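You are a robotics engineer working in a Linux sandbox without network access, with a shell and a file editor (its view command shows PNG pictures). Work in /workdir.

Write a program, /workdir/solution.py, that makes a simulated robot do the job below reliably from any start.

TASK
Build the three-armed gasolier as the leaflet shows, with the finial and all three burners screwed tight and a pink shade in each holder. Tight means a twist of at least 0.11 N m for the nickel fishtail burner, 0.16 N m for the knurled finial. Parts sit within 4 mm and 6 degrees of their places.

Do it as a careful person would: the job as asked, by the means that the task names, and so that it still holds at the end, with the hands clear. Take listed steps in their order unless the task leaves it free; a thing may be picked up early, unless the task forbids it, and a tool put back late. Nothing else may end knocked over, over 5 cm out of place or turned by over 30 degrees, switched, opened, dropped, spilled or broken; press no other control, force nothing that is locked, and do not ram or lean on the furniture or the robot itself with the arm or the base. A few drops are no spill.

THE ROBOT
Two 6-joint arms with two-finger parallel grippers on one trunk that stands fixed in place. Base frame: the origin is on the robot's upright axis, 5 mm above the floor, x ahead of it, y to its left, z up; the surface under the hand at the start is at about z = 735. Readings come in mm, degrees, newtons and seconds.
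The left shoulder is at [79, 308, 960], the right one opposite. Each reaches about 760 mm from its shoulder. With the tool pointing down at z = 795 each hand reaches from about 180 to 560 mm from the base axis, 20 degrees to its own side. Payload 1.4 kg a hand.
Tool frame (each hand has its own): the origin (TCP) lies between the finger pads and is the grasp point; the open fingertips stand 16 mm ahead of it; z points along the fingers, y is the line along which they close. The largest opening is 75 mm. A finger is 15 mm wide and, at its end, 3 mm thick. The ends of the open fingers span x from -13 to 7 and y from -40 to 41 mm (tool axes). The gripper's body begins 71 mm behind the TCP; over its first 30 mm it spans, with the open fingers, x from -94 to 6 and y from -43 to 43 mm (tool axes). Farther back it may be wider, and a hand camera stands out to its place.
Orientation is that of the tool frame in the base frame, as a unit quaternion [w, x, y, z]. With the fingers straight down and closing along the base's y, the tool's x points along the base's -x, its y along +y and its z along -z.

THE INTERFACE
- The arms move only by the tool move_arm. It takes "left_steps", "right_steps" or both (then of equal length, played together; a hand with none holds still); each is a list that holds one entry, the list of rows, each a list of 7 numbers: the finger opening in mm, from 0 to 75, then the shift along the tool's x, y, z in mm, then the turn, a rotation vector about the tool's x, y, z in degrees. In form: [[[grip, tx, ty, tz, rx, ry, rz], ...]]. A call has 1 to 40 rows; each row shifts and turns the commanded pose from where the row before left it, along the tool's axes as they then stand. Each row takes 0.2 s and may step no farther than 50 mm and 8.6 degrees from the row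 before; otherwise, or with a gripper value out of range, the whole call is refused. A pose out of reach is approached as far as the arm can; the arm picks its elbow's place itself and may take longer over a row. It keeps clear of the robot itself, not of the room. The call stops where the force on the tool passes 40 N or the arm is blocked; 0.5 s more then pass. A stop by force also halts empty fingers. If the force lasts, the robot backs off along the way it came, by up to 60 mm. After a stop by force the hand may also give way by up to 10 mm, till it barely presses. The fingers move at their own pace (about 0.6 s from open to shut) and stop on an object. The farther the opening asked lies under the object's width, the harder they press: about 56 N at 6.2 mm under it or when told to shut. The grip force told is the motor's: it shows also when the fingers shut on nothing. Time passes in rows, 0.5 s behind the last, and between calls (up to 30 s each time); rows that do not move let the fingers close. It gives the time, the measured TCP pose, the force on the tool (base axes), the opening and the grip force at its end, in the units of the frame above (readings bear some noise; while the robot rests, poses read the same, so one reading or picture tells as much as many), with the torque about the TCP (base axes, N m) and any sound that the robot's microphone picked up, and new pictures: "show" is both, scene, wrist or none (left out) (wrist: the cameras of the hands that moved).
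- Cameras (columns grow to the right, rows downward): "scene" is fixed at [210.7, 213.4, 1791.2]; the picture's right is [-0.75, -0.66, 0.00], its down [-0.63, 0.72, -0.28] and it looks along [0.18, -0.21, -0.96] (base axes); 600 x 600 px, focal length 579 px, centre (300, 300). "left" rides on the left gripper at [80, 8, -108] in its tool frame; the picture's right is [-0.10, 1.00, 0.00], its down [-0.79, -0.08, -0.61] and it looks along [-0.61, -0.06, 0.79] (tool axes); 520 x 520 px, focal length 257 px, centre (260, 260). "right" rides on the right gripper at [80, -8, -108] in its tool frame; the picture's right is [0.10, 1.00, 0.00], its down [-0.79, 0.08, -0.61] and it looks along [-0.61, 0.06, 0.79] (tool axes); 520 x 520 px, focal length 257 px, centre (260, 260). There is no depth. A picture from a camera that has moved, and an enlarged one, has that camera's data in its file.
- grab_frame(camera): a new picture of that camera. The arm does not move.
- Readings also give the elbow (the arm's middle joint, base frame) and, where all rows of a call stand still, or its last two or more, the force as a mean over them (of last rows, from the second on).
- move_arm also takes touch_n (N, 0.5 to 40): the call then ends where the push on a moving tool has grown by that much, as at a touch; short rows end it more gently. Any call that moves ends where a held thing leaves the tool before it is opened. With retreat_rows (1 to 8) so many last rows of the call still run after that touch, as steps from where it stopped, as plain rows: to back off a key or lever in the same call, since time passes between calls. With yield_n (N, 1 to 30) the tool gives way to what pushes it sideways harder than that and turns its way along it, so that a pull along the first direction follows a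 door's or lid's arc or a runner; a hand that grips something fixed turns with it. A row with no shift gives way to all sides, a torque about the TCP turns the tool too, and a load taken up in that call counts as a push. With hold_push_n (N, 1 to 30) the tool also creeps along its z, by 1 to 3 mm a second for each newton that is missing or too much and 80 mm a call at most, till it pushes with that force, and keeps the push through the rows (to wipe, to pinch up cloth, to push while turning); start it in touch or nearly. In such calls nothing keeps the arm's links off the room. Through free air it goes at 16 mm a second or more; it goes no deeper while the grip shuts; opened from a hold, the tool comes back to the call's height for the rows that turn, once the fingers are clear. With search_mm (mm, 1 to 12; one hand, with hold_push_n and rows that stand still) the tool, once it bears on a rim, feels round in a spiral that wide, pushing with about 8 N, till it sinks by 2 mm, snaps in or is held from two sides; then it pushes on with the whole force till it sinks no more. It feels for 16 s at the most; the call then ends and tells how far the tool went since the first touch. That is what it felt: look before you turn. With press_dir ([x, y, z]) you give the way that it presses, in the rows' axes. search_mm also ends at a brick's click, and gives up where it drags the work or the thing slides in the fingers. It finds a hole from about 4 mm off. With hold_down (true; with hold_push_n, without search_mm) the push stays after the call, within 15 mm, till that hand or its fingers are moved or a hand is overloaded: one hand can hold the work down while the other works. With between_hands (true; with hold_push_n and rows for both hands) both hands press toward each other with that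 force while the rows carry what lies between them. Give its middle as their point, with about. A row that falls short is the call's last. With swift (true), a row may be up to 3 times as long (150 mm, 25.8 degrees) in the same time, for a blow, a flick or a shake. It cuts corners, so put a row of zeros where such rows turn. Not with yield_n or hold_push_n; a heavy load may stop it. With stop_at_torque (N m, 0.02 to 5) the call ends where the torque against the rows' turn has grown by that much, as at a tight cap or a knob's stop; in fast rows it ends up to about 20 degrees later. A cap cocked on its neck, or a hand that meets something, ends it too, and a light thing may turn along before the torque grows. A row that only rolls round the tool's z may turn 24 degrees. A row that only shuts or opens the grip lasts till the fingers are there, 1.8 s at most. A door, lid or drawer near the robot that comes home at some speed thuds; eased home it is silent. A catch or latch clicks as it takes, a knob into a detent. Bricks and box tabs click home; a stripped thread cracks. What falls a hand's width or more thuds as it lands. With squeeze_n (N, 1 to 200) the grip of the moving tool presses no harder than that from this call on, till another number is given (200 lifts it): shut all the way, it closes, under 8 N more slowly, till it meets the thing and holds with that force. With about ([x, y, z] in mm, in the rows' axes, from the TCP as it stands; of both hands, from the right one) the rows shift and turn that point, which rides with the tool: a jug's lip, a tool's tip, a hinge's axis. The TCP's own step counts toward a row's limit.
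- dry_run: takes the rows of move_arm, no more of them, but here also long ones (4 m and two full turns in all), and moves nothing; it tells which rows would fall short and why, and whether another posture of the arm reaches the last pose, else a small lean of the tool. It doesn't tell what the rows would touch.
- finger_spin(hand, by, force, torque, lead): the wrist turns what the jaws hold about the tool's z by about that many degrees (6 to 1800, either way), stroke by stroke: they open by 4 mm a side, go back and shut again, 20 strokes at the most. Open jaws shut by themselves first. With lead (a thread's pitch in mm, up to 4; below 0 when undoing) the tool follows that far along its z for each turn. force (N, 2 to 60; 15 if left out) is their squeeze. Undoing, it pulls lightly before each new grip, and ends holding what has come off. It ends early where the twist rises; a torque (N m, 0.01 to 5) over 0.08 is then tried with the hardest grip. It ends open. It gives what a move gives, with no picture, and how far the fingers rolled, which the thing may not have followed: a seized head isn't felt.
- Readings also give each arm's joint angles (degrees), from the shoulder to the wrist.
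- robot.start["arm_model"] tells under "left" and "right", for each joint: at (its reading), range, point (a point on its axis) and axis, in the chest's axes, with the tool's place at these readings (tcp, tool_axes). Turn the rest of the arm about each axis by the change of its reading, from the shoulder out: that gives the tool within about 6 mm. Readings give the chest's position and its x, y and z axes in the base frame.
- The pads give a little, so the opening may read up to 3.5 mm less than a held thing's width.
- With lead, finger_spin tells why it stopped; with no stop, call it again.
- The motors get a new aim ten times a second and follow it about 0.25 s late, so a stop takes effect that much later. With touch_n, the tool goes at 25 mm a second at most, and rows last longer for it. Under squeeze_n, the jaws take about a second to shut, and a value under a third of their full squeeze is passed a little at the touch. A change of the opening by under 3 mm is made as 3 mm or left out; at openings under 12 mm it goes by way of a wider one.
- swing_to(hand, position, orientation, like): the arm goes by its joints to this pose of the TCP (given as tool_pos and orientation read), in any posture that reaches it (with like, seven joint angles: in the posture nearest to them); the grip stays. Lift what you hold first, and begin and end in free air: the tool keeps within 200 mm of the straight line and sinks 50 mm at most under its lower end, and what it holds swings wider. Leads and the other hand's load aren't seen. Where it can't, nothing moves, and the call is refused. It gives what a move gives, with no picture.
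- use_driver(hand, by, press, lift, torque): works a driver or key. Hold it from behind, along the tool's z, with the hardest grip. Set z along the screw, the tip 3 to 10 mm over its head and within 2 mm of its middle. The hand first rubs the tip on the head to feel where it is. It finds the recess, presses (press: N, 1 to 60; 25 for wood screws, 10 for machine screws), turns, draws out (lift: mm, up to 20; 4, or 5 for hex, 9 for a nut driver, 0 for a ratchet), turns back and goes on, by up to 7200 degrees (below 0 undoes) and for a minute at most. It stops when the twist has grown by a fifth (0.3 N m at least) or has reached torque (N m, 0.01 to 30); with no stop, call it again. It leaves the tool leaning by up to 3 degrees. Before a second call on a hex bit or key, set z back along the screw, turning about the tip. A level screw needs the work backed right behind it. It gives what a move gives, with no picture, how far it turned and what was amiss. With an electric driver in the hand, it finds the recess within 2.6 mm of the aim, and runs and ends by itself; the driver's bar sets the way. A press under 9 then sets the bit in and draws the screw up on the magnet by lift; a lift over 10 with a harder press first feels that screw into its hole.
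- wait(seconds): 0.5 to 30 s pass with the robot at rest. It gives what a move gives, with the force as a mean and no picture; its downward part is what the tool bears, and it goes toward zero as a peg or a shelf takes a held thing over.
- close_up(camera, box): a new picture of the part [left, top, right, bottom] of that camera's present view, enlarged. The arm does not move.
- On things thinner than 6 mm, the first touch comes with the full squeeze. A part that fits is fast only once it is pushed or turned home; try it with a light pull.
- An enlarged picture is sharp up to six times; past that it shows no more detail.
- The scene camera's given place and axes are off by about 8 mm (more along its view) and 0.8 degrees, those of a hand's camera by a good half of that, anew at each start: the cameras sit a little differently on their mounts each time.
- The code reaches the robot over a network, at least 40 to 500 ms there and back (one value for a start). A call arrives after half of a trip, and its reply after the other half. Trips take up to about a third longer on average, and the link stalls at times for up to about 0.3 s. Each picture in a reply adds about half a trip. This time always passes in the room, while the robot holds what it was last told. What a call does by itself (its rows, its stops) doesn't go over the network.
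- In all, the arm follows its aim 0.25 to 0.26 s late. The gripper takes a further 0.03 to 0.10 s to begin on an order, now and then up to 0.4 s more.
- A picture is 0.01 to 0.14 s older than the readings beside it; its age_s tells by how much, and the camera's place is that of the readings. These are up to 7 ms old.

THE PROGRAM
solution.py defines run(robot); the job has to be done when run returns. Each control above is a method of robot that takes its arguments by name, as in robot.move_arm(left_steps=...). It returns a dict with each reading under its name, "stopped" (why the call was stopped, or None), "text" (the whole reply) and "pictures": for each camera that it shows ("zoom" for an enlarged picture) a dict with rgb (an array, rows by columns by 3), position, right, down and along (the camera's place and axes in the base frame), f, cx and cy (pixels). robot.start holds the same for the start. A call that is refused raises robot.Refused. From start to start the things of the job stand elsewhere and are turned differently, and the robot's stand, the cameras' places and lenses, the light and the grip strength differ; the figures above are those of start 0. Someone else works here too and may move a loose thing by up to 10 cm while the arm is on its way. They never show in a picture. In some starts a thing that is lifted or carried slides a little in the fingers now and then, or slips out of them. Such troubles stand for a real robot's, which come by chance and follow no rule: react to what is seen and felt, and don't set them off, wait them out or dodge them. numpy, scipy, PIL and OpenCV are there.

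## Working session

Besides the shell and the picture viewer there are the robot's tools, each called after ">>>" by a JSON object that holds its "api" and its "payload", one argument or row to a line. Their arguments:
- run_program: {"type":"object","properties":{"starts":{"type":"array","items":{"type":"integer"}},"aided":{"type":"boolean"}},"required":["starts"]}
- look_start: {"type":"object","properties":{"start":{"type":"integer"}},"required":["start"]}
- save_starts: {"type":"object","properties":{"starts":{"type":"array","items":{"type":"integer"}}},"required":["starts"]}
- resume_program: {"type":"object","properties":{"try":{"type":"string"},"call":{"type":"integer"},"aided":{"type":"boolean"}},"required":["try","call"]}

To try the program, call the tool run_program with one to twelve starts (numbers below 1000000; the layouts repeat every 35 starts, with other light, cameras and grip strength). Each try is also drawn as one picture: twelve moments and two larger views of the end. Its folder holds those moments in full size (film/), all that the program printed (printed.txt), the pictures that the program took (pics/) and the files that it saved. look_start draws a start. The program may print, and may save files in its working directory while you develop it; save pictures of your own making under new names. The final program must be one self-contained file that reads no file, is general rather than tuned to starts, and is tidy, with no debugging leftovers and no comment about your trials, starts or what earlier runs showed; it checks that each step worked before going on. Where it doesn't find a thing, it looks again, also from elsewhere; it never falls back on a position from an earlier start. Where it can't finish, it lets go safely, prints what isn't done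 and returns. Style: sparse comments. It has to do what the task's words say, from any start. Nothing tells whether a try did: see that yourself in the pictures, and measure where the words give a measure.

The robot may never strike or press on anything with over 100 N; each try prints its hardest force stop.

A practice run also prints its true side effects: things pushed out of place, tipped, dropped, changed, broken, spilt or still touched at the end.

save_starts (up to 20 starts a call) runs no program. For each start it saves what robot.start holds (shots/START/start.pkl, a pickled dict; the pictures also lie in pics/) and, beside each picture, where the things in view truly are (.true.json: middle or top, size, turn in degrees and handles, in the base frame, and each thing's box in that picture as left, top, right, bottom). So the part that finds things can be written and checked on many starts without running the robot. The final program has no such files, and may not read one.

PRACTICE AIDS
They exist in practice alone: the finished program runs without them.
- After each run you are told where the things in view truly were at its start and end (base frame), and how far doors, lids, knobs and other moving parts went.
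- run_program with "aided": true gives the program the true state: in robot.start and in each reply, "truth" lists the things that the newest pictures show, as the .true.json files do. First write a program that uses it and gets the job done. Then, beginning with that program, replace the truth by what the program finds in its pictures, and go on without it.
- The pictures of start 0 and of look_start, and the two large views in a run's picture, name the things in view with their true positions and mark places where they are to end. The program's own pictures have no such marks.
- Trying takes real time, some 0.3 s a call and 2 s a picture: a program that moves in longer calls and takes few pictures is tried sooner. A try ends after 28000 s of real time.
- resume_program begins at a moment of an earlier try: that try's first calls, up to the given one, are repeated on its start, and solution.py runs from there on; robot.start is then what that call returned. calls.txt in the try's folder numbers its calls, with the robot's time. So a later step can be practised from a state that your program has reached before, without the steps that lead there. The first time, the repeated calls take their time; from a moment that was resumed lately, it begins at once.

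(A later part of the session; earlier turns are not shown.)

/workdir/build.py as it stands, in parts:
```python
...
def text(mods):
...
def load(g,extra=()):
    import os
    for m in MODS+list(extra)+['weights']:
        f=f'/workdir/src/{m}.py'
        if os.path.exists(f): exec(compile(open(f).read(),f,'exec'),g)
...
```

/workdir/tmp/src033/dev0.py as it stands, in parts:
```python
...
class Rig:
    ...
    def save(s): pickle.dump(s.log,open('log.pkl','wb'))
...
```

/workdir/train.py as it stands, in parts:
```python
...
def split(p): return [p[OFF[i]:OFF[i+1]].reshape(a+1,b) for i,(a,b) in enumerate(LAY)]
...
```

>>> {"api": "run_program", "payload": {
  "starts": [4021,5178,6326,7489,8596,9733,10877,12014,13157,14304]
}}

```text
start 4021: the program ran to its end; ended at 2319 s after 1069 calls; force stops 0; side effects: none; picture: runs/034_start4021/film.png
truly, at the start (base frame, mm): gasolier stand middle [419.0, 196.0, 812.0], turned -48.0 degrees; scroll arm middle [385.0, 308.0, 770.0], turned 24.0 degrees; pierced glass holder middle [701.0, -74.0, 762.0], turned 107.0 degrees; pink tulip shade middle [549.0, 209.0, 773.0], turned -161.0 degrees; scroll arm middle [260.0, 222.0, 770.0], turned -136.0 degrees; pierced glass holder middle [299.0, 28.0, 752.0], turned 134.0 degrees; pink tulip shade middle [461.0, -28.0, 788.0], turned 19.0 degrees; scroll arm middle [304.0, 149.0, 770.0], turned -59.0 degrees; pierced glass holder middle [461.0, 88.0, 752.0], turned -33.0 degrees; pink tulip shade middle [690.0, -233.0, 779.0], turned -114.0 degrees; bronze hub cover middle [275.0, 473.0, 761.0], turned 85.0 degrees; nickel fishtail burner middle [535.0, -185.0, 764.0], turned 48.0 degrees; nickel fishtail burner middle [554.0, -66.0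, 773.0], turned -48.0 degrees; nickel fishtail burner middle [651.0, 106.0, 754.0], turned 14.0 degrees; knurled finial middle [282.0, 306.0, 766.0], turned -67.0 degrees; gasolier arm parts board middle [183.0, 367.0, 759.0], turned -48.0 degrees
truly, at the end (base frame, mm): gasolier stand middle [446.0, 188.0, 812.0], turned -51.0 degrees; scroll arm middle [488.0, 223.0, 840.0], turned 39.0 degrees; pierced glass holder middle [452.0, 77.0, 861.0], turned 121.0 degrees; pink tulip shade middle [520.0, 248.0, 892.0], turned 63.0 degrees; scroll arm middle [447.0, 118.0, 840.0], turned -83.0 degrees; pierced glass holder middle [341.0, 221.0, 861.0], turned -171.0 degrees; pink tulip shade middle [341.0, 221.0, 891.0], turned 35.0 degrees; scroll arm middle [378.0, 206.0, 840.0], turned 158.0 degrees; pierced glass holder middle [519.0, 248.0, 862.0], turned 29.0 degrees; pink tulip shade middle [452.0, 77.0, 891.0], turned -90.0 degrees; bronze hub cover middle [438.0, 182.0, 860.0], turned 30.0 degrees; nickel fishtail burner middle [452.0, 77.0, 875.0], turned 151.0 degrees; nickel fishtail burner middle [519.0, 248.0, 876.0], turned 16.0 degrees; nickel fishtail burner middle [340.0, 221.0, 875.0], turned 135.0 degrees; knurled finial middle [438.0, 182.0, 884.0], turned 30.0 degrees; gasolier arm parts board middle [183.0, 367.0, 759.0], turned -48.0 degrees
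Trying again: stopped in row 6 (left hand): the held thing left the tool; the commanded pose is now the measured one.
Trying again: stopped in row 7 (left hand): the held thing left the tool; the commanded pose is now the measured one.
Trying again: the finial has moved.
The finial is tight at 0.26 N m.
The burner is tight at 0.27 N m.
Trying again: stopped in row 12 (left hand): the held thing left the tool; the commanded pose is now the measured one.
The burner is tight at 0.19 N m.
The burner is tight at 0.18 N m.
The gasolier is built.

start 5178: the program ran to its end; ended at 1888 s after 931 calls; force stops 0; side effects: none; picture: runs/034_start5178/film.png
truly, at the start (base frame, mm): gasolier stand middle [447.0, 127.0, 808.0], turned -82.0 degrees; scroll arm middle [294.0, 523.0, 772.0], turned -103.0 degrees; pierced glass holder middle [501.0, -109.0, 755.0], turned -178.0 degrees; pink tulip shade middle [495.0, -8.0, 775.0], turned -93.0 degrees; scroll arm middle [322.0, 286.0, 772.0], turned 73.0 degrees; pierced glass holder middle [251.0, -112.0, 758.0], turned 73.0 degrees; pink tulip shade middle [238.0, -355.0, 769.0], turned -8.0 degrees; scroll arm middle [418.0, 407.0, 775.0], turned -94.0 degrees; pierced glass holder middle [257.0, -15.0, 758.0], turned -102.0 degrees; pink tulip shade middle [541.0, -220.0, 775.0], turned 156.0 degrees; bronze hub cover middle [469.0, 290.0, 757.0], turned -77.0 degrees; nickel fishtail burner middle [372.0, -304.0, 752.0], turned -51.0 degrees; nickel fishtail burner middle [327.0, -153.0, 769.0], turned -95.0 degrees; nickel fishtail burner middle [445.0, -128.0, 760.0], turned 179.0 degrees; knurled finial middle [376.0, 516.0, 762.0], turned -73.0 degrees; gasolier glass parts board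 middle [342.0, -154.0, 745.0], turned -95.0 degrees
truly, at the end (base frame, mm): gasolier stand middle [374.0, 145.0, 808.0], turned -81.0 degrees; scroll arm middle [340.0, 83.0, 836.0], turned -113.0 degrees; pierced glass holder middle [469.0, 160.0, 858.0], turned -129.0 degrees; pink tulip shade middle [469.0, 160.0, 888.0], turned -74.0 degrees; scroll arm middle [428.0, 153.0, 836.0], turned 9.0 degrees; pierced glass holder middle [324.0, 46.0, 857.0], turned -54.0 degrees; pink tulip shade middle [324.0, 46.0, 887.0], turned -173.0 degrees; scroll arm middle [324.0, 194.0, 836.0], turned 128.0 degrees; pierced glass holder middle [299.0, 226.0, 857.0], turned -125.0 degrees; pink tulip shade middle [299.0, 226.0, 887.0], turned -147.0 degrees; bronze hub cover middle [364.0, 143.0, 856.0], turned -73.0 degrees; nickel fishtail burner middle [468.0, 160.0, 872.0], turned 105.0 degrees; knurled finial middle [365.0, 143.0, 880.0], turned -11.0 degrees; gasolier arm parts board middle [373.0, 406.0, 754.0], turned -94.0 degrees; gasolier glass parts board middle [342.0, -154.0, 745.0], turned -95.0 degrees; lantern plinth middle [578.0, 615.0, 809.0], turned -95.0 degrees
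The finial is tight at 0.25 N m.
The burner is tight at 0.21 N m.
The burner is tight at 0.18 N m.
The burner is tight at 0.22 N m.
The gasolier is built.

start 6326: the program ran to its end; ended at 2024 s after 961 calls; force stops 0; side effects: none; picture: runs/034_start6326/film.png
truly, at the start (base frame, mm): gasolier stand middle [442.0, 75.0, 808.0], turned -97.0 degrees; scroll arm middle [322.0, 381.0, 775.0], turned -97.0 degrees; pierced glass holder middle [287.0, -404.0, 748.0], turned -116.0 degrees; pink tulip shade middle [494.0, -43.0, 775.0], turned 5.0 degrees; scroll arm middle [291.0, 102.0, 766.0], turned -68.0 degrees; pierced glass holder middle [594.0, -264.0, 748.0], turned 128.0 degrees; pink tulip shade middle [370.0, -116.0, 784.0], turned 26.0 degrees; scroll arm middle [461.0, 364.0, 775.0], turned -97.0 degrees; pierced glass holder middle [252.0, -285.0, 757.0], turned -164.0 degrees; pink tulip shade middle [308.0, 0.0, 775.0], turned -4.0 degrees; bronze hub cover middle [566.0, 431.0, 757.0], turned -120.0 degrees; nickel fishtail burner middle [551.0, 100.0, 750.0], turned -122.0 degrees; nickel fishtail burner middle [333.0, -199.0, 768.0], turned -97.0 degrees; nickel fishtail burner middle [394.0, -21.0, 750.0], turned 174.0 degrees; knurled finial middle [337.0, 226.0, 753.0], turned -47.0 degrees; gasolier glass parts board middle [348.0, -201.0, 745.0], turned -97.0 degrees
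truly, at the end (base frame, mm): gasolier stand middle [383.0, 161.0, 808.0], turned -75.0 degrees; scroll arm middle [328.0, 205.0, 835.0], turned 134.0 degrees; pierced glass holder middle [341.0, 58.0, 858.0], turned 142.0 degrees; pink tulip shade middle [342.0, 58.0, 887.0], turned -8.0 degrees; scroll arm middle [436.0, 176.0, 835.0], turned 15.0 degrees; pierced glass holder middle [475.0, 187.0, 857.0], turned -129.0 degrees; pink tulip shade middle [300.0, 235.0, 886.0], turned 58.0 degrees; scroll arm middle [354.0, 97.0, 836.0], turned -108.0 degrees; pierced glass holder middle [300.0, 234.0, 857.0], turned -143.0 degrees; pink tulip shade middle [475.0, 187.0, 886.0], turned 68.0 degrees; bronze hub cover middle [373.0, 158.0, 856.0], turned -157.0 degrees; knurled finial middle [373.0, 159.0, 880.0], turned 127.0 degrees; gasolier arm parts board middle [416.0, 365.0, 754.0], turned -97.0 degrees; gasolier glass parts board middle [348.0, -201.0, 745.0], turned -97.0 degrees; lantern plinth middle [615.0, 558.0, 809.0], turned -97.0 degrees
The finial is tight at 0.24 N m.
The burner is tight at 0.20 N m.
The burner is tight at 0.20 N m.
The burner is tight at 0.19 N m.
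The gasolier is built.

start 7489: the program ran to its end; ended at 2178 s after 1107 calls; force stops 0; side effects: none; picture: runs/034_start7489/film.png
truly, at the start (base frame, mm): gasolier stand middle [538.0, 49.0, 814.0], turned -110.0 degrees; scroll arm middle [315.0, 120.0, 772.0], turned -92.0 degrees; pierced glass holder middle [471.0, -132.0, 764.0], turned -84.0 degrees; pink tulip shade middle [377.0, -7.0, 781.0], turned -150.0 degrees; scroll arm middle [371.0, 184.0, 777.0], turned 86.0 degrees; pierced glass holder middle [590.0, -100.0, 762.0], turned 19.0 degrees; pink tulip shade middle [346.0, -300.0, 790.0], turned -172.0 degrees; scroll arm middle [519.0, 466.0, 778.0], turned -132.0 degrees; pierced glass holder middle [266.0, -391.0, 754.0], turned 109.0 degrees; pink tulip shade middle [380.0, -108.0, 790.0], turned -148.0 degrees; bronze hub cover middle [551.0, 193.0, 761.0], turned 68.0 degrees; nickel fishtail burner middle [521.0, -381.0, 756.0], turned -119.0 degrees; nickel fishtail burner middle [418.0, -218.0, 775.0], turned -93.0 degrees; nickel fishtail burner middle [397.0, -413.0, 756.0], turned -78.0 degrees; knurled finial middle [688.0, 412.0, 759.0], turned 157.0 degrees; gasolier glass parts board middle [433.0, -219.0, 751.0], turned -93.0 degrees
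truly, at the end (base frame, mm): gasolier stand middle [432.0, 3.0, 814.0], turned -142.0 degrees; scroll arm middle [450.0, 71.0, 841.0], turned 68.0 degrees; pierced glass holder middle [466.0, 109.0, 862.0], turned -89.0 degrees; pink tulip shade middle [321.0, 1.0, 893.0], turned -48.0 degrees; scroll arm middle [362.0, 4.0, 842.0], turned -175.0 degrees; pierced glass holder middle [321.0, 1.0, 864.0], turned 130.0 degrees; pink tulip shade middle [488.0, -75.0, 892.0], turned -176.0 degrees; scroll arm middle [465.0, -41.0, 841.0], turned -54.0 degrees; pierced glass holder middle [489.0, -75.0, 863.0], turned -61.0 degrees; pink tulip shade middle [466.0, 110.0, 892.0], turned -133.0 degrees; bronze hub cover middle [426.0, 11.0, 862.0], turned 118.0 degrees; knurled finial middle [426.0, 11.0, 886.0], turned 155.0 degrees; gasolier glass parts board middle [433.0, -219.0, 751.0], turned -93.0 degrees; gasolier arm parts board middle [479.0, 343.0, 760.0], turned -95.0 degrees; lantern plinth middle [673.0, 541.0, 815.0], turned -95.0 degrees; table lamp foot middle [790.0, -470.0, 798.0], turned -97.0 degrees
Trying again: no room to leave the finial.
The finial is tight at 0.26 N m.
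The burner is tight at 0.18 N m.
The burner is tight at 0.20 N m.
Trying again: the right arm fell short.
Trying again: the right arm fell short.
Trying again: the right arm fell short.
Trying again: the right arm fell short.
Trying again: the right arm fell short.
The burner is tight at 0.20 N m.
The gasolier is built.

start 8596: the program ran to its end; ended at 2222 s after 1020 calls; force stops 0; side effects: none; picture: runs/034_start8596/film.png
truly, at the start (base frame, mm): gasolier stand middle [470.0, 187.0, 812.0], turned -86.0 degrees; scroll arm middle [293.0, 463.0, 779.0], turned -86.0 degrees; pierced glass holder middle [581.0, 8.0, 758.0], turned 176.0 degrees; pink tulip shade middle [410.0, -23.0, 788.0], turned -111.0 degrees; scroll arm middle [532.0, 518.0, 776.0], turned -94.0 degrees; pierced glass holder middle [295.0, 55.0, 752.0], turned -53.0 degrees; pink tulip shade middle [271.0, 170.0, 779.0], turned 97.0 degrees; scroll arm middle [415.0, 308.0, 776.0], turned 98.0 degrees; pierced glass holder middle [411.0, -245.0, 760.0], turned 102.0 degrees; pink tulip shade middle [526.0, -212.0, 788.0], turned -134.0 degrees; bronze hub cover middle [514.0, 337.0, 760.0], turned 40.0 degrees; nickel fishtail burner middle [607.0, -178.0, 754.0], turned 42.0 degrees; nickel fishtail burner middle [418.0, -103.0, 773.0], turned -86.0 degrees; nickel fishtail burner middle [461.0, 91.0, 754.0], turned -156.0 degrees; knurled finial middle [280.0, 248.0, 757.0], turned 127.0 degrees; gasolier glass parts board middle [433.0, -102.0, 749.0], turned -86.0 degrees
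truly, at the end (base frame, mm): gasolier stand middle [415.0, 170.0, 812.0], turned -60.0 degrees; scroll arm middle [405.0, 101.0, 840.0], turned -92.0 degrees; pierced glass holder middle [404.0, 59.0, 861.0], turned 152.0 degrees; pink tulip shade middle [404.0, 59.0, 891.0], turned -107.0 degrees; scroll arm middle [462.0, 198.0, 840.0], turned 30.0 degrees; pierced glass holder middle [317.0, 221.0, 861.0], turned 64.0 degrees; pink tulip shade middle [317.0, 221.0, 891.0], turned 96.0 degrees; scroll arm middle [352.0, 199.0, 840.0], turned 148.0 degrees; pierced glass holder middle [497.0, 218.0, 862.0], turned -109.0 degrees; pink tulip shade middle [498.0, 218.0, 892.0], turned -135.0 degrees; bronze hub cover middle [406.0, 165.0, 860.0], turned 10.0 degrees; knurled finial middle [407.0, 165.0, 884.0], turned 16.0 degrees; gasolier arm parts board middle [388.0, 466.0, 758.0], turned -85.0 degrees; gasolier glass parts board middle [433.0, -102.0, 749.0], turned -86.0 degrees; lantern plinth middle [546.0, 694.0, 813.0], turned -86.0 degrees
The finial is tight at 0.30 N m.
The burner is tight at 0.20 N m.
The burner is tight at 0.18 N m.
The burner is tight at 0.20 N m.
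The gasolier is built.

start 9733: the program ran to its end; ended at 2124 s after 1030 calls; force stops 0; side effects: none; picture: runs/034_start9733/film.png
truly, at the start (base frame, mm): gasolier stand middle [387.0, 227.0, 803.0], turned -93.0 degrees; scroll arm middle [509.0, 568.0, 761.0], turned 100.0 degrees; pierced glass holder middle [203.0, 265.0, 743.0], turned 92.0 degrees; pink tulip shade middle [384.0, 98.0, 770.0], turned 170.0 degrees; scroll arm middle [277.0, 343.0, 761.0], turned -175.0 degrees; pierced glass holder middle [253.0, 62.0, 751.0], turned -29.0 degrees; pink tulip shade middle [492.0, 23.0, 779.0], turned 39.0 degrees; scroll arm middle [354.0, 497.0, 770.0], turned -85.0 degrees; pierced glass holder middle [296.0, -228.0, 748.0], turned 92.0 degrees; pink tulip shade middle [247.0, -96.0, 779.0], turned 42.0 degrees; bronze hub cover middle [318.0, 615.0, 752.0], turned 6.0 degrees; nickel fishtail burner middle [288.0, -23.0, 755.0], turned 142.0 degrees; nickel fishtail burner middle [360.0, -69.0, 764.0], turned -84.0 degrees; nickel fishtail burner middle [358.0, -245.0, 745.0], turned -157.0 degrees; knurled finial middle [145.0, 451.0, 745.0], turned 48.0 degrees; gasolier glass parts board middle [375.0, -68.0, 740.0], turned -84.0 degrees
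truly, at the end (base frame, mm): gasolier stand middle [386.0, 227.0, 803.0], turned -94.0 degrees; scroll arm middle [338.0, 176.0, 831.0], turned -128.0 degrees; pierced glass holder middle [481.0, 220.0, 851.0], turned 75.0 degrees; pink tulip shade middle [331.0, 324.0, 881.0], turned -22.0 degrees; scroll arm middle [441.0, 223.0, 830.0], turned -4.0 degrees; pierced glass holder middle [330.0, 323.0, 852.0], turned 149.0 degrees; pink tulip shade middle [483.0, 220.0, 881.0], turned 60.0 degrees; pierced glass holder middle [313.0, 144.0, 853.0], turned 145.0 degrees; pink tulip shade middle [313.0, 143.0, 882.0], turned 85.0 degrees; bronze hub cover middle [376.0, 228.0, 851.0], turned -126.0 degrees; nickel fishtail burner middle [482.0, 220.0, 865.0], turned -165.0 degrees; knurled finial middle [376.0, 228.0, 875.0], turned 45.0 degrees; gasolier arm parts board middle [310.0, 489.0, 749.0], turned -85.0 degrees; lantern plinth middle [467.0, 729.0, 804.0], turned -85.0 degrees
Trying again: the finial has moved.
The finial is tight at 0.24 N m.
The burner is tight at 0.20 N m.
The burner is tight at 0.26 N m.
The burner is tight at 0.20 N m.
The gasolier is built.

start 10877: the program ran to its end; ended at 1965 s after 971 calls; force stops 0; side effects: none; picture: runs/034_start10877/film.png
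truly, at the start (base frame, mm): gasolier stand middle [464.0, 186.0, 797.0], turned -108.0 degrees; scroll arm middle [218.0, 411.0, 756.0], turned -86.0 degrees; pierced glass holder middle [289.0, -160.0, 747.0], turned -179.0 degrees; pink tulip shade middle [513.0, 40.0, 765.0], turned -42.0 degrees; scroll arm middle [236.0, 536.0, 762.0], turned 10.0 degrees; pierced glass holder middle [317.0, 102.0, 738.0], turned -18.0 degrees; pink tulip shade middle [603.0, -137.0, 765.0], turned 16.0 degrees; scroll arm middle [268.0, 225.0, 756.0], turned -161.0 degrees; pierced glass holder middle [336.0, -323.0, 738.0], turned 80.0 degrees; pink tulip shade middle [474.0, -237.0, 774.0], turned -101.0 degrees; bronze hub cover middle [405.0, 582.0, 746.0], turned 58.0 degrees; nickel fishtail burner middle [204.0, -159.0, 740.0], turned 88.0 degrees; nickel fishtail burner middle [367.0, -120.0, 758.0], turned -89.0 degrees; nickel fishtail burner middle [431.0, 78.0, 740.0], turned -89.0 degrees; knurled finial middle [422.0, 375.0, 752.0], turned -101.0 degrees; gasolier glass parts board middle [382.0, -120.0, 735.0], turned -89.0 degrees
truly, at the end (base frame, mm): gasolier stand middle [442.0, 240.0, 797.0], turned -50.0 degrees; scroll arm middle [374.0, 258.0, 826.0], turned 158.0 degrees; pierced glass holder middle [337.0, 273.0, 847.0], turned 163.0 degrees; pink tulip shade middle [516.0, 302.0, 877.0], turned -8.0 degrees; scroll arm middle [445.0, 171.0, 826.0], turned -80.0 degrees; pierced glass holder middle [516.0, 302.0, 847.0], turned 44.0 degrees; pink tulip shade middle [337.0, 273.0, 877.0], turned 76.0 degrees; scroll arm middle [484.0, 276.0, 825.0], turned 40.0 degrees; pierced glass holder middle [452.0, 131.0, 848.0], turned -156.0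 degrees; pink tulip shade middle [452.0, 131.0, 878.0], turned -77.0 degrees; bronze hub cover middle [434.0, 234.0, 845.0], turned -128.0 degrees; nickel fishtail burner middle [515.0, 302.0, 861.0], turned 96.0 degrees; knurled finial middle [434.0, 234.0, 869.0], turned 134.0 degrees; gasolier arm parts board middle [372.0, 443.0, 744.0], turned -91.0 degrees; gasolier glass parts board middle [382.0, -120.0, 735.0], turned -89.0 degrees
Trying again: out of reach.
The finial is tight at 0.27 N m.
The burner is tight at 0.23 N m.
The burner is tight at 0.21 N m.
The burner is tight at 0.22 N m.
The gasolier is built.

start 12014: the program ran to its end; ended at 2155 s after 1132 calls; force stops 0; side effects: none; picture: runs/034_start12014/film.png
truly, at the start (base frame, mm): gasolier stand middle [484.0, 171.0, 811.0], turned -96.0 degrees; scroll arm middle [654.0, 458.0, 769.0], turned -106.0 degrees; pierced glass holder middle [282.0, 163.0, 751.0], turned 135.0 degrees; pink tulip shade middle [543.0, 54.0, 778.0], turned 90.0 degrees; scroll arm middle [517.0, 334.0, 775.0], turned 135.0 degrees; pierced glass holder middle [319.0, 69.0, 751.0], turned 9.0 degrees; pink tulip shade middle [620.0, -208.0, 772.0], turned 32.0 degrees; scroll arm middle [291.0, 261.0, 769.0], turned 149.0 degrees; pierced glass holder middle [262.0, -303.0, 751.0], turned -95.0 degrees; pink tulip shade middle [389.0, -303.0, 778.0], turned 114.0 degrees; bronze hub cover middle [411.0, 305.0, 757.0], turned -125.0 degrees; nickel fishtail burner middle [483.0, -265.0, 755.0], turned -36.0 degrees; nickel fishtail burner middle [384.0, -117.0, 772.0], turned -89.0 degrees; nickel fishtail burner middle [427.0, 47.0, 753.0], turned -60.0 degrees; knurled finial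 middle [462.0, 438.0, 765.0], turned 152.0 degrees; gasolier glass parts board middle [399.0, -117.0, 748.0], turned -89.0 degrees
truly, at the end (base frame, mm): gasolier stand middle [414.0, 211.0, 811.0], turned -77.0 degrees; scroll arm middle [360.0, 256.0, 839.0], turned 133.0 degrees; pierced glass holder middle [506.0, 231.0, 860.0], turned -66.0 degrees; pink tulip shade middle [507.0, 230.0, 890.0], turned 107.0 degrees; scroll arm middle [467.0, 223.0, 839.0], turned 12.0 degrees; pierced glass holder middle [332.0, 287.0, 860.0], turned 57.0 degrees; pink tulip shade middle [332.0, 287.0, 890.0], turned 65.0 degrees; scroll arm middle [385.0, 147.0, 839.0], turned -107.0 degrees; pierced glass holder middle [373.0, 108.0, 861.0], turned 15.0 degrees; pink tulip shade middle [373.0, 108.0, 891.0], turned -135.0 degrees; bronze hub cover middle [404.0, 209.0, 859.0], turned -122.0 degrees; knurled finial middle [404.0, 209.0, 883.0], turned 140.0 degrees; gasolier glass parts board middle [399.0, -117.0, 748.0], turned -89.0 degrees; gasolier arm parts board middle [385.0, 453.0, 757.0], turned -89.0 degrees; table lamp foot middle [804.0, -337.0, 795.0], turned -100.0 degrees
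Trying again: the stand has moved.
The finial is tight at 0.27 N m.
The burner is tight at 0.20 N m.
The burner is tight at 0.20 N m.
The burner is tight at 0.19 N m.
Trying again: the shade is not where it was.
The gasolier is built.

start 13157: the program ran to its end; ended at 1957 s after 1027 calls; force stops 0; side effects: none; picture: runs/034_start13157/film.png
truly, at the start (base frame, mm): gasolier stand middle [389.0, 103.0, 811.0], turned -73.0 degrees; scroll arm middle [245.0, 377.0, 779.0], turned -92.0 degrees; pierced glass holder middle [489.0, -45.0, 758.0], turned 33.0 degrees; pink tulip shade middle [564.0, -212.0, 778.0], turned 59.0 degrees; scroll arm middle [564.0, 426.0, 769.0], turned 70.0 degrees; pierced glass holder middle [236.0, 56.0, 752.0], turned 144.0 degrees; pink tulip shade middle [265.0, -397.0, 773.0], turned 176.0 degrees; scroll arm middle [374.0, 265.0, 775.0], turned 77.0 degrees; pierced glass holder middle [575.0, -303.0, 752.0], turned 70.0 degrees; pink tulip shade middle [395.0, -323.0, 788.0], turned 121.0 degrees; bronze hub cover middle [280.0, 255.0, 761.0], turned 92.0 degrees; nickel fishtail burner middle [332.0, -26.0, 754.0], turned -60.0 degrees; nickel fishtail burner middle [329.0, -190.0, 772.0], turned -90.0 degrees; nickel fishtail burner middle [272.0, -192.0, 763.0], turned -177.0 degrees; knurled finial middle [241.0, 150.0, 756.0], turned 173.0 degrees; gasolier arm parts board middle [340.0, 370.0, 758.0], turned -92.0 degrees
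truly, at the end (base frame, mm): gasolier stand middle [389.0, 102.0, 811.0], turned -75.0 degrees; scroll arm middle [334.0, 146.0, 839.0], turned 134.0 degrees; pierced glass holder middle [480.0, 127.0, 862.0], turned -17.0 degrees; pink tulip shade middle [480.0, 127.0, 891.0], turned 93.0 degrees; scroll arm middle [360.0, 38.0, 839.0], turned -107.0 degrees; pierced glass holder middle [306.0, 176.0, 861.0], turned 107.0 degrees; pink tulip shade middle [348.0, -1.0, 890.0], turned 175.0 degrees; scroll arm middle [441.0, 116.0, 840.0], turned 15.0 degrees; pierced glass holder middle [348.0, -1.0, 861.0], turned 126.0 degrees; pink tulip shade middle [306.0, 176.0, 890.0], turned -113.0 degrees; bronze hub cover middle [379.0, 99.0, 859.0], turned -16.0 degrees; nickel fishtail burner middle [305.0, 175.0, 875.0], turned -171.0 degrees; knurled finial middle [379.0, 99.0, 883.0], turned 173.0 degrees; gasolier arm parts board middle [340.0, 370.0, 758.0], turned -92.0 degrees; gasolier glass parts board middle [344.0, -190.0, 749.0], turned -90.0 degrees; table lamp foot middle [716.0, -408.0, 795.0], turned -89.0 degrees
Trying again: stopped in row 5 (left hand): the held thing left the tool; the commanded pose is now the measured one.
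The finial is tight at 0.23 N m.
The burner is tight at 0.19 N m.
Trying again: no room to leave the burner.
Trying again: the burner has moved.
The burner is tight at 0.25 N m.
The burner is tight at 0.25 N m.
The gasolier is built.

start 14304: the program ran to its end; ended at 2261 s after 1211 calls; force stops 0; side effects: none; picture: runs/034_start14304/film.png
truly, at the start (base frame, mm): gasolier stand middle [506.0, 121.0, 807.0], turned -85.0 degrees; scroll arm middle [292.0, 396.0, 772.0], turned 58.0 degrees; pierced glass holder middle [573.0, -126.0, 748.0], turned -146.0 degrees; pink tulip shade middle [413.0, -48.0, 784.0], turned -126.0 degrees; scroll arm middle [446.0, 566.0, 772.0], turned -45.0 degrees; pierced glass holder middle [373.0, 94.0, 748.0], turned 67.0 degrees; pink tulip shade middle [276.0, 126.0, 775.0], turned -33.0 degrees; scroll arm middle [332.0, 242.0, 766.0], turned 158.0 degrees; pierced glass holder middle [254.0, -226.0, 757.0], turned -12.0 degrees; pink tulip shade middle [506.0, -378.0, 769.0], turned -3.0 degrees; bronze hub cover middle [567.0, 253.0, 747.0], turned -22.0 degrees; nickel fishtail burner middle [542.0, -201.0, 758.0], turned -25.0 degrees; nickel fishtail burner middle [383.0, -146.0, 768.0], turned -97.0 degrees; nickel fishtail burner middle [323.0, -42.0, 759.0], turned -172.0 degrees; knurled finial middle [600.0, 506.0, 752.0], turned -113.0 degrees; gasolier glass parts board middle [398.0, -148.0, 745.0], turned -97.0 degrees
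truly, at the end (base frame, mm): gasolier stand middle [402.0, 100.0, 807.0], turned -64.0 degrees; scroll arm middle [340.0, 133.0, 835.0], turned 144.0 degrees; pierced glass holder middle [380.0, -8.0, 858.0], turned -102.0 degrees; pink tulip shade middle [489.0, 141.0, 886.0], turned -135.0 degrees; scroll arm middle [385.0, 32.0, 836.0], turned -98.0 degrees; pierced glass holder middle [488.0, 142.0, 857.0], turned -160.0 degrees; pink tulip shade middle [307.0, 158.0, 886.0], turned -69.0 degrees; scroll arm middle [451.0, 124.0, 835.0], turned 25.0 degrees; pierced glass holder middle [307.0, 157.0, 857.0], turned 102.0 degrees; pink tulip shade middle [381.0, -8.0, 887.0], turned 136.0 degrees; bronze hub cover middle [393.0, 96.0, 855.0], turned -68.0 degrees; nickel fishtail burner middle [380.0, -8.0, 872.0], turned 110.0 degrees; knurled finial middle [393.0, 96.0, 879.0], turned -168.0 degrees; gasolier arm parts board middle [436.0, 435.0, 754.0], turned -94.0 degrees; gasolier glass parts board middle [398.0, -148.0, 745.0], turned -97.0 degrees; lantern plinth middle [626.0, 636.0, 809.0], turned -94.0 degrees
The finial is tight at 0.24 N m.
The burner is tight at 0.20 N m.
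The burner is tight at 0.18 N m.
Trying again: the burner has moved.
Trying again: the burner has moved.
Trying again: the burner has moved.
Trying again: the burner is not where it was.
Trying again: the burner has moved.
Trying again: no room to grip the burner.
The burner is tight at 0.23 N m.
The gasolier is built.
```

```bash
cd /workdir && ls runs/034_start7489 runs/034_start7489/film; ls runs/034_start7489/pics | wc -l; ls runs/034_start7489/pics | sort -n | tail -6; head -5 runs/034_start7489/calls.txt | cut -c1-200; grep -n "swing_to" runs/034_start7489/calls.txt | cut -c1-200; cp solution.py tmp/final034.py
```

```text
runs/034_start7489:
calls.txt
film
film.png
pics
printed.txt
solution.py

runs/034_start7489/film:
00_0s.png
01_53s.png
02_110s.png
03_182s.png
04_296s.png
05_463s.png
06_753s.png
07_941s.png
08_1164s.png
09_1446s.png
10_1781s.png
11_2178s.png
990
1173_zoom.json
1173_zoom.png
1174_zoom.json
1174_zoom.png
1175_zoom.json
1175_zoom.png
1 6.7 s swing_to
2 7.6 s swing_to
3 7.7 s close_up
4 8.6 s close_up
5 11.1 s close_up
1:1 6.7 s swing_to
2:2 7.6 s swing_to
451:451 893.3 s swing_to
487:487 953.5 s swing_to
681:681 1361.7 s swing_to
707:707 1406.4 s swing_to
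813:813 1642.0 s swing_to
820:820 1652.3 s swing_to
869:869 1743.4 s swing_to
871:871 1746.3 s swing_to
873:873 1749.1 s swing_to
886:886 1756.8 s swing_to
888:888 1759.6 s swing_to
```

View /workdir/runs/034_start7489/film.png

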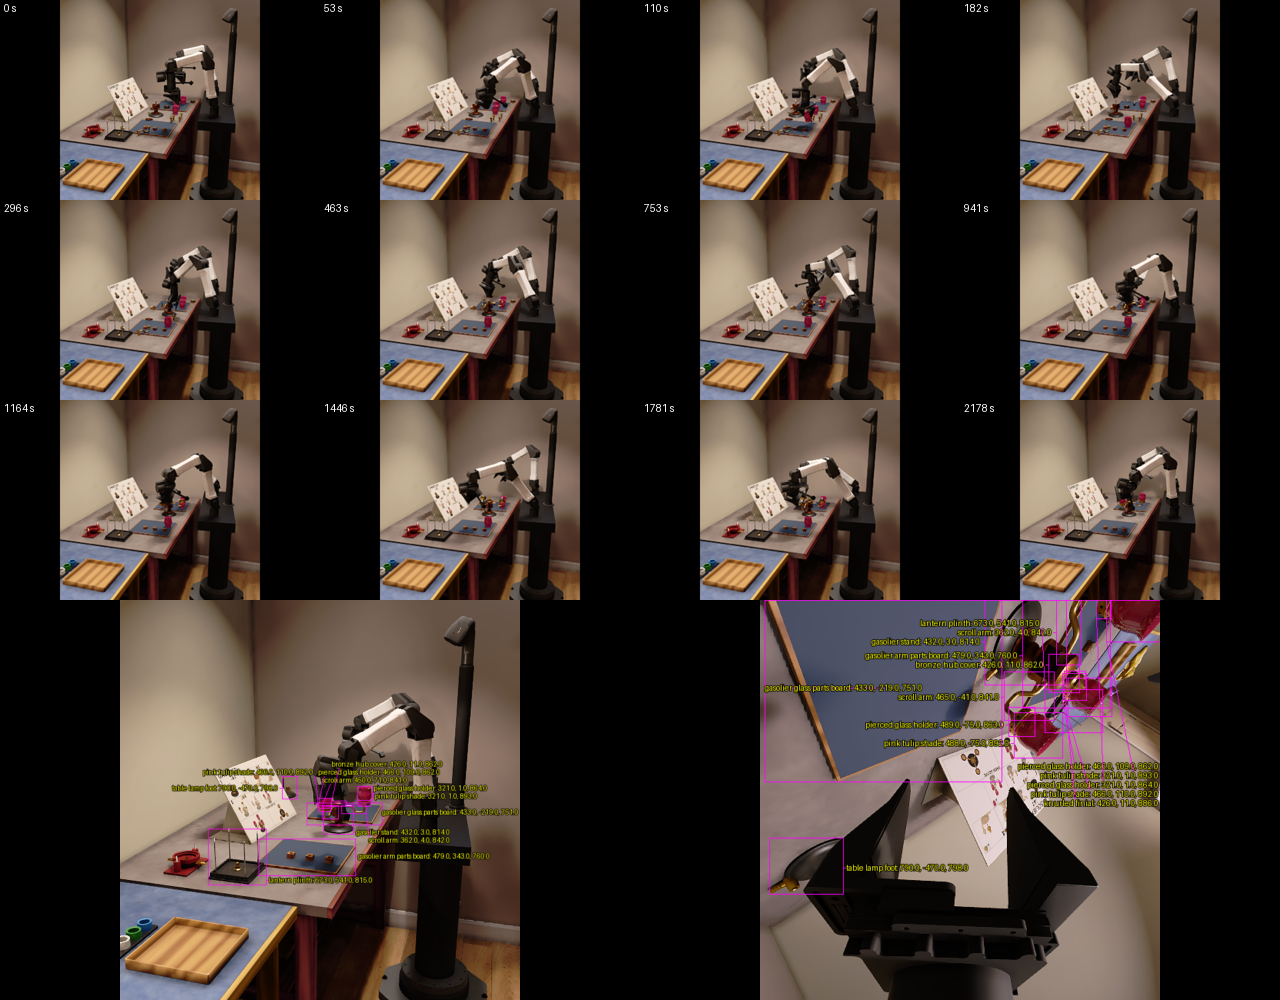

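```bash
cd /workdir && sed -n 855,895p runs/034_start7489/calls.txt | paste -sd'|'; cat > tmp/a.py <<'E'
import glob,json,cv2,numpy as np,os
rows=[]
for r in sorted(glob.glob('runs/034_*')):
    js=sorted(glob.glob(r+'/pics/*_zoom.json'),key=lambda f:int(os.path.basename(f).split('_')[0]))
    sc=[f for f in js if json.load(open(f))['position'][2]>1600][-3:]
    ims=[cv2.resize(cv2.imread(f[:-4]+'png'),(250,250),interpolation=cv2.INTER_AREA) for f in sc]
    cv2.putText(ims[0],r[14:],(4,18),0,.6,(0,255,255),2); rows.append(np.hstack(ims))
cv2.imwrite('tmp/m.png',np.vstack([np.hstack(rows[i:i+2]) for i in range(0,10,2)]))
E
python tmp/a.py; cat runs/034_start7489/pics/1175_zoom.json | head -c 600; ls runs/034_start7489/pics | grep png | sed 's/_.*//' | sort -n | awk '$1>880 && $1<980' | paste -sd' '
```

```text
855 1710.3 s move_arm|856 1713.7 s move_arm|857 1717.1 s move_arm|858 1720.5 s move_arm|859 1724.0 s move_arm|860 1725.8 s move_arm|861 1729.2 s move_arm|862 1732.0 s move_arm|863 1733.0 s move_arm|864 1736.2 s move_arm|865 1736.3 s close_up|866 1736.7 s close_up|867 1737.1 s close_up|868 1742.6 s move_arm|869 1743.4 s swing_to|870 1745.5 s move_arm|871 1746.3 s swing_to|872 1748.3 s move_arm|873 1749.1 s swing_to|874 1749.2 s close_up|875 1749.4 s close_up|876 1750.0 s close_up|877 1750.4 s close_up|878 1750.9 s close_up|879 1751.5 s close_up|880 1751.8 s close_up|881 1752.4 s close_up|882 1752.7 s close_up|883 1753.3 s close_up|884 1753.8 s close_up|885 1756.0 s move_arm|886 1756.8 s swing_to|887 1758.7 s move_arm|888 1759.6 s swing_to|889 1761.5 s move_arm|890 1761.5 s grab_frame|891 1762.1 s close_up|892 1762.5 s close_up|893 1762.8 s close_up|894 1767.5 s move_arm|895 1767.6 s close_up
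{"position": [332.9, 467.3, 952.4], "right": [0.8025, 0.5769, 0.1519], "down": [-0.2128, 0.0389, 0.9764], "along": [0.5574, -0.8159, 0.154], "f": 1407.6, "cx": 848.4, "cy": 678.7, "age_s": 0.137}881 884 887 889 890 896 897 899 900 902 904 907 910 912 913 914 916 917 918 929 930 931 938 939 940 941 942 943 944 945 946 947 948 954 955 956 957 959 961 963 965 966 974Traceback (most recent call last):
  File "/workdir/tmp/a.py", line 7, in <module>
    cv2.putText(ims[0],r[14:],(4,18),0,.6,(0,255,255),2); rows.append(np.hstack(ims))
                ~~~^^^
IndexError: list index out of range
```

View /workdir/tmp/m.png

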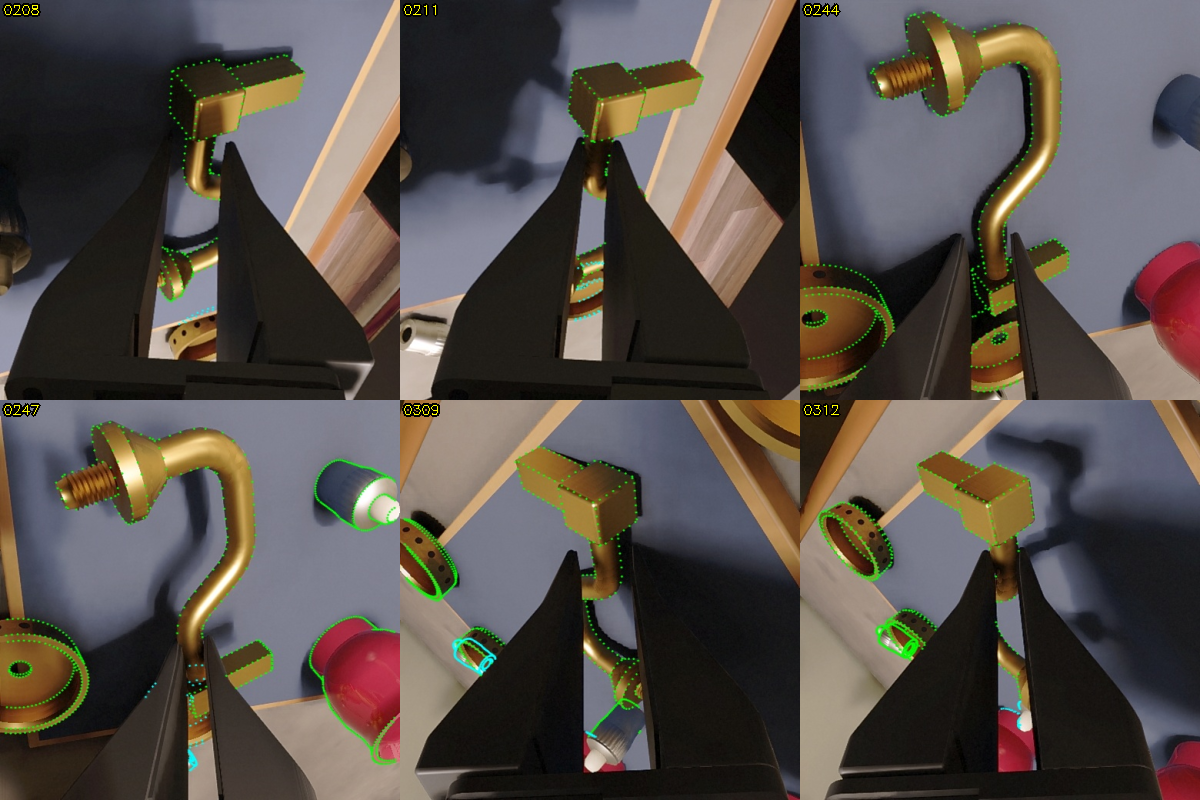

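```bash
cd /workdir && cmp solution.py tmp/final034.py && echo same && wc -l solution.py && ls && ls -d */034* 2>/dev/null; find . -maxdepth 3 -type d -name "*034*" | head -20
```

```text
same
3397 solution.py
__pycache__
addcoord.py
bench.py
bench2.py
build.py
calib.py
data
dbg.py
drift.py
ed.py
errfit.py
errfit2.py
errfit3.py
errfit4.py
evalnet.py
fitfinger.py
fitleaf.py
fitpar.py
fitrun.py
fr.py
fr2.py
fr3.py
l.sh
label.py
label2.py
lay.py
lint.py
m.sh
mont.py
nets
off.py
pack.py
par.json
pics
plantest.py
py.sh
rall.sh
recstat.py
refit.py
replay.py
runs
sampler.py
shots
showbig.py
showfit.py
shownet.py
showrob.py
solution.py
src
start0
stats.py
t.sh
tmp
train.py
train0.py
v.sh
runs/034_start10877
runs/034_start12014
runs/034_start13157
runs/034_start14304
runs/034_start4021
runs/034_start5178
runs/034_start6326
runs/034_start7489
runs/034_start8596
runs/034_start9733
./runs/034_start14304
./runs/034_start13157
./runs/034_start8596
./runs/034_start7489
./runs/034_start10877
./runs/034_start4021
./runs/034_start9733
./runs/034_start5178
./runs/034_start12014
./runs/034_start6326
```

```bash
cd /workdir && ls runs/034_start7489 && ls runs/034_start7489/film && cat runs/034_start7489/printed.txt | cut -c1-220 | head -80; ls runs/034_start7489/pics | tail -30; sed -n 860,895p runs/034_start7489/calls.txt | cut -c1-200
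```

```text
calls.txt
film
film.png
pics
printed.txt
solution.py
00_0s.png
01_53s.png
02_110s.png
03_182s.png
04_296s.png
05_463s.png
06_753s.png
07_941s.png
08_1164s.png
09_1446s.png
10_1781s.png
11_2178s.png
Trying again: no room to leave the finial.
The finial is tight at 0.26 N m.
The burner is tight at 0.18 N m.
The burner is tight at 0.20 N m.
Trying again: the right arm fell short.
Trying again: the right arm fell short.
Trying again: the right arm fell short.
Trying again: the right arm fell short.
Trying again: the right arm fell short.
The burner is tight at 0.20 N m.
The gasolier is built.
948_zoom.json
948_zoom.png
954_right.json
954_right.png
955_zoom.json
955_zoom.png
956_zoom.json
956_zoom.png
957_zoom.json
957_zoom.png
959_zoom.json
959_zoom.png
961_zoom.json
961_zoom.png
963_zoom.json
963_zoom.png
965_zoom.json
965_zoom.png
966_zoom.json
966_zoom.png
974_zoom.json
974_zoom.png
980_zoom.json
980_zoom.png
986_zoom.json
986_zoom.png
992_zoom.json
992_zoom.png
998_zoom.json
998_zoom.png
860 1725.8 s move_arm
861 1729.2 s move_arm
862 1732.0 s move_arm
863 1733.0 s move_arm
864 1736.2 s move_arm
865 1736.3 s close_up
866 1736.7 s close_up
867 1737.1 s close_up
868 1742.6 s move_arm
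869 1743.4 s swing_to
870 1745.5 s move_arm
871 1746.3 s swing_to
872 1748.3 s move_arm
873 1749.1 s swing_to
874 1749.2 s close_up
875 1749.4 s close_up
876 1750.0 s close_up
877 1750.4 s close_up
878 1750.9 s close_up
879 1751.5 s close_up
880 1751.8 s close_up
881 1752.4 s close_up
882 1752.7 s close_up
883 1753.3 s close_up
884 1753.8 s close_up
885 1756.0 s move_arm
886 1756.8 s swing_to
887 1758.7 s move_arm
888 1759.6 s swing_to
889 1761.5 s move_arm
890 1761.5 s grab_frame
891 1762.1 s close_up
892 1762.5 s close_up
893 1762.8 s close_up
894 1767.5 s move_arm
895 1767.6 s close_up
```

```bash
cd /workdir && for r in runs/034_*; do echo "== $r"; cat $r/printed.txt | cut -c1-200; done
```

```text
== runs/034_start10877
Trying again: out of reach.
The finial is tight at 0.27 N m.
The burner is tight at 0.23 N m.
The burner is tight at 0.21 N m.
The burner is tight at 0.22 N m.
The gasolier is built.
== runs/034_start12014
Trying again: the stand has moved.
The finial is tight at 0.27 N m.
The burner is tight at 0.20 N m.
The burner is tight at 0.20 N m.
The burner is tight at 0.19 N m.
Trying again: the shade is not where it was.
The gasolier is built.
== runs/034_start13157
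Trying again: stopped in row 5 (left hand): the held thing left the tool; the commanded pose is now the measured one.
The finial is tight at 0.23 N m.
The burner is tight at 0.19 N m.
Trying again: no room to leave the burner.
Trying again: the burner has moved.
The burner is tight at 0.25 N m.
The burner is tight at 0.25 N m.
The gasolier is built.
== runs/034_start14304
The finial is tight at 0.24 N m.
The burner is tight at 0.20 N m.
The burner is tight at 0.18 N m.
Trying again: the burner has moved.
Trying again: the burner has moved.
Trying again: the burner has moved.
Trying again: the burner is not where it was.
Trying again: the burner has moved.
Trying again: no room to grip the burner.
The burner is tight at 0.23 N m.
The gasolier is built.
== runs/034_start4021
Trying again: stopped in row 6 (left hand): the held thing left the tool; the commanded pose is now the measured one.
Trying again: stopped in row 7 (left hand): the held thing left the tool; the commanded pose is now the measured one.
Trying again: the finial has moved.
The finial is tight at 0.26 N m.
The burner is tight at 0.27 N m.
Trying again: stopped in row 12 (left hand): the held thing left the tool; the commanded pose is now the measured one.
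The burner is tight at 0.19 N m.
The burner is tight at 0.18 N m.
The gasolier is built.
== runs/034_start5178
The finial is tight at 0.25 N m.
The burner is tight at 0.21 N m.
The burner is tight at 0.18 N m.
The burner is tight at 0.22 N m.
The gasolier is built.
== runs/034_start6326
The finial is tight at 0.24 N m.
The burner is tight at 0.20 N m.
The burner is tight at 0.20 N m.
The burner is tight at 0.19 N m.
The gasolier is built.
== runs/034_start7489
Trying again: no room to leave the finial.
The finial is tight at 0.26 N m.
The burner is tight at 0.18 N m.
The burner is tight at 0.20 N m.
Trying again: the right arm fell short.
Trying again: the right arm fell short.
Trying again: the right arm fell short.
Trying again: the right arm fell short.
Trying again: the right arm fell short.
The burner is tight at 0.20 N m.
The gasolier is built.
== runs/034_start8596
The finial is tight at 0.30 N m.
The burner is tight at 0.20 N m.
The burner is tight at 0.18 N m.
The burner is tight at 0.20 N m.
The gasolier is built.
== runs/034_start9733
Trying again: the finial has moved.
The finial is tight at 0.24 N m.
The burner is tight at 0.20 N m.
The burner is tight at 0.26 N m.
The burner is tight at 0.20 N m.
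The gasolier is built.
```

```bash
cd /workdir && cat > tmp/b.py <<'E'
import glob,os,json
from PIL import Image, ImageDraw
runs=sorted(glob.glob('runs/034_*'))
W=230
for part,rs in enumerate((runs[:5],runs[5:])):
    M=Image.new('RGB',(W*7,W*len(rs)))
    for j,r in enumerate(rs):
        ps=sorted(glob.glob(r+'/pics/*.png'),key=lambda p:int(os.path.basename(p).split('_')[0]))[-7:]
        for i,p in enumerate(ps):
            im=Image.open(p).convert('RGB').resize((W,W))
            ImageDraw.Draw(im).text((3,3),r.split('start')[1]+' '+os.path.basename(p),fill=(255,255,0))
            M.paste(im,(i*W,j*W))
    M.save(f'tmp/end{part}.png')
im=Image.open(runs[0]+'/film.png');print(im.size)
E
python tmp/b.py
```

```text
(1280, 1000)
```

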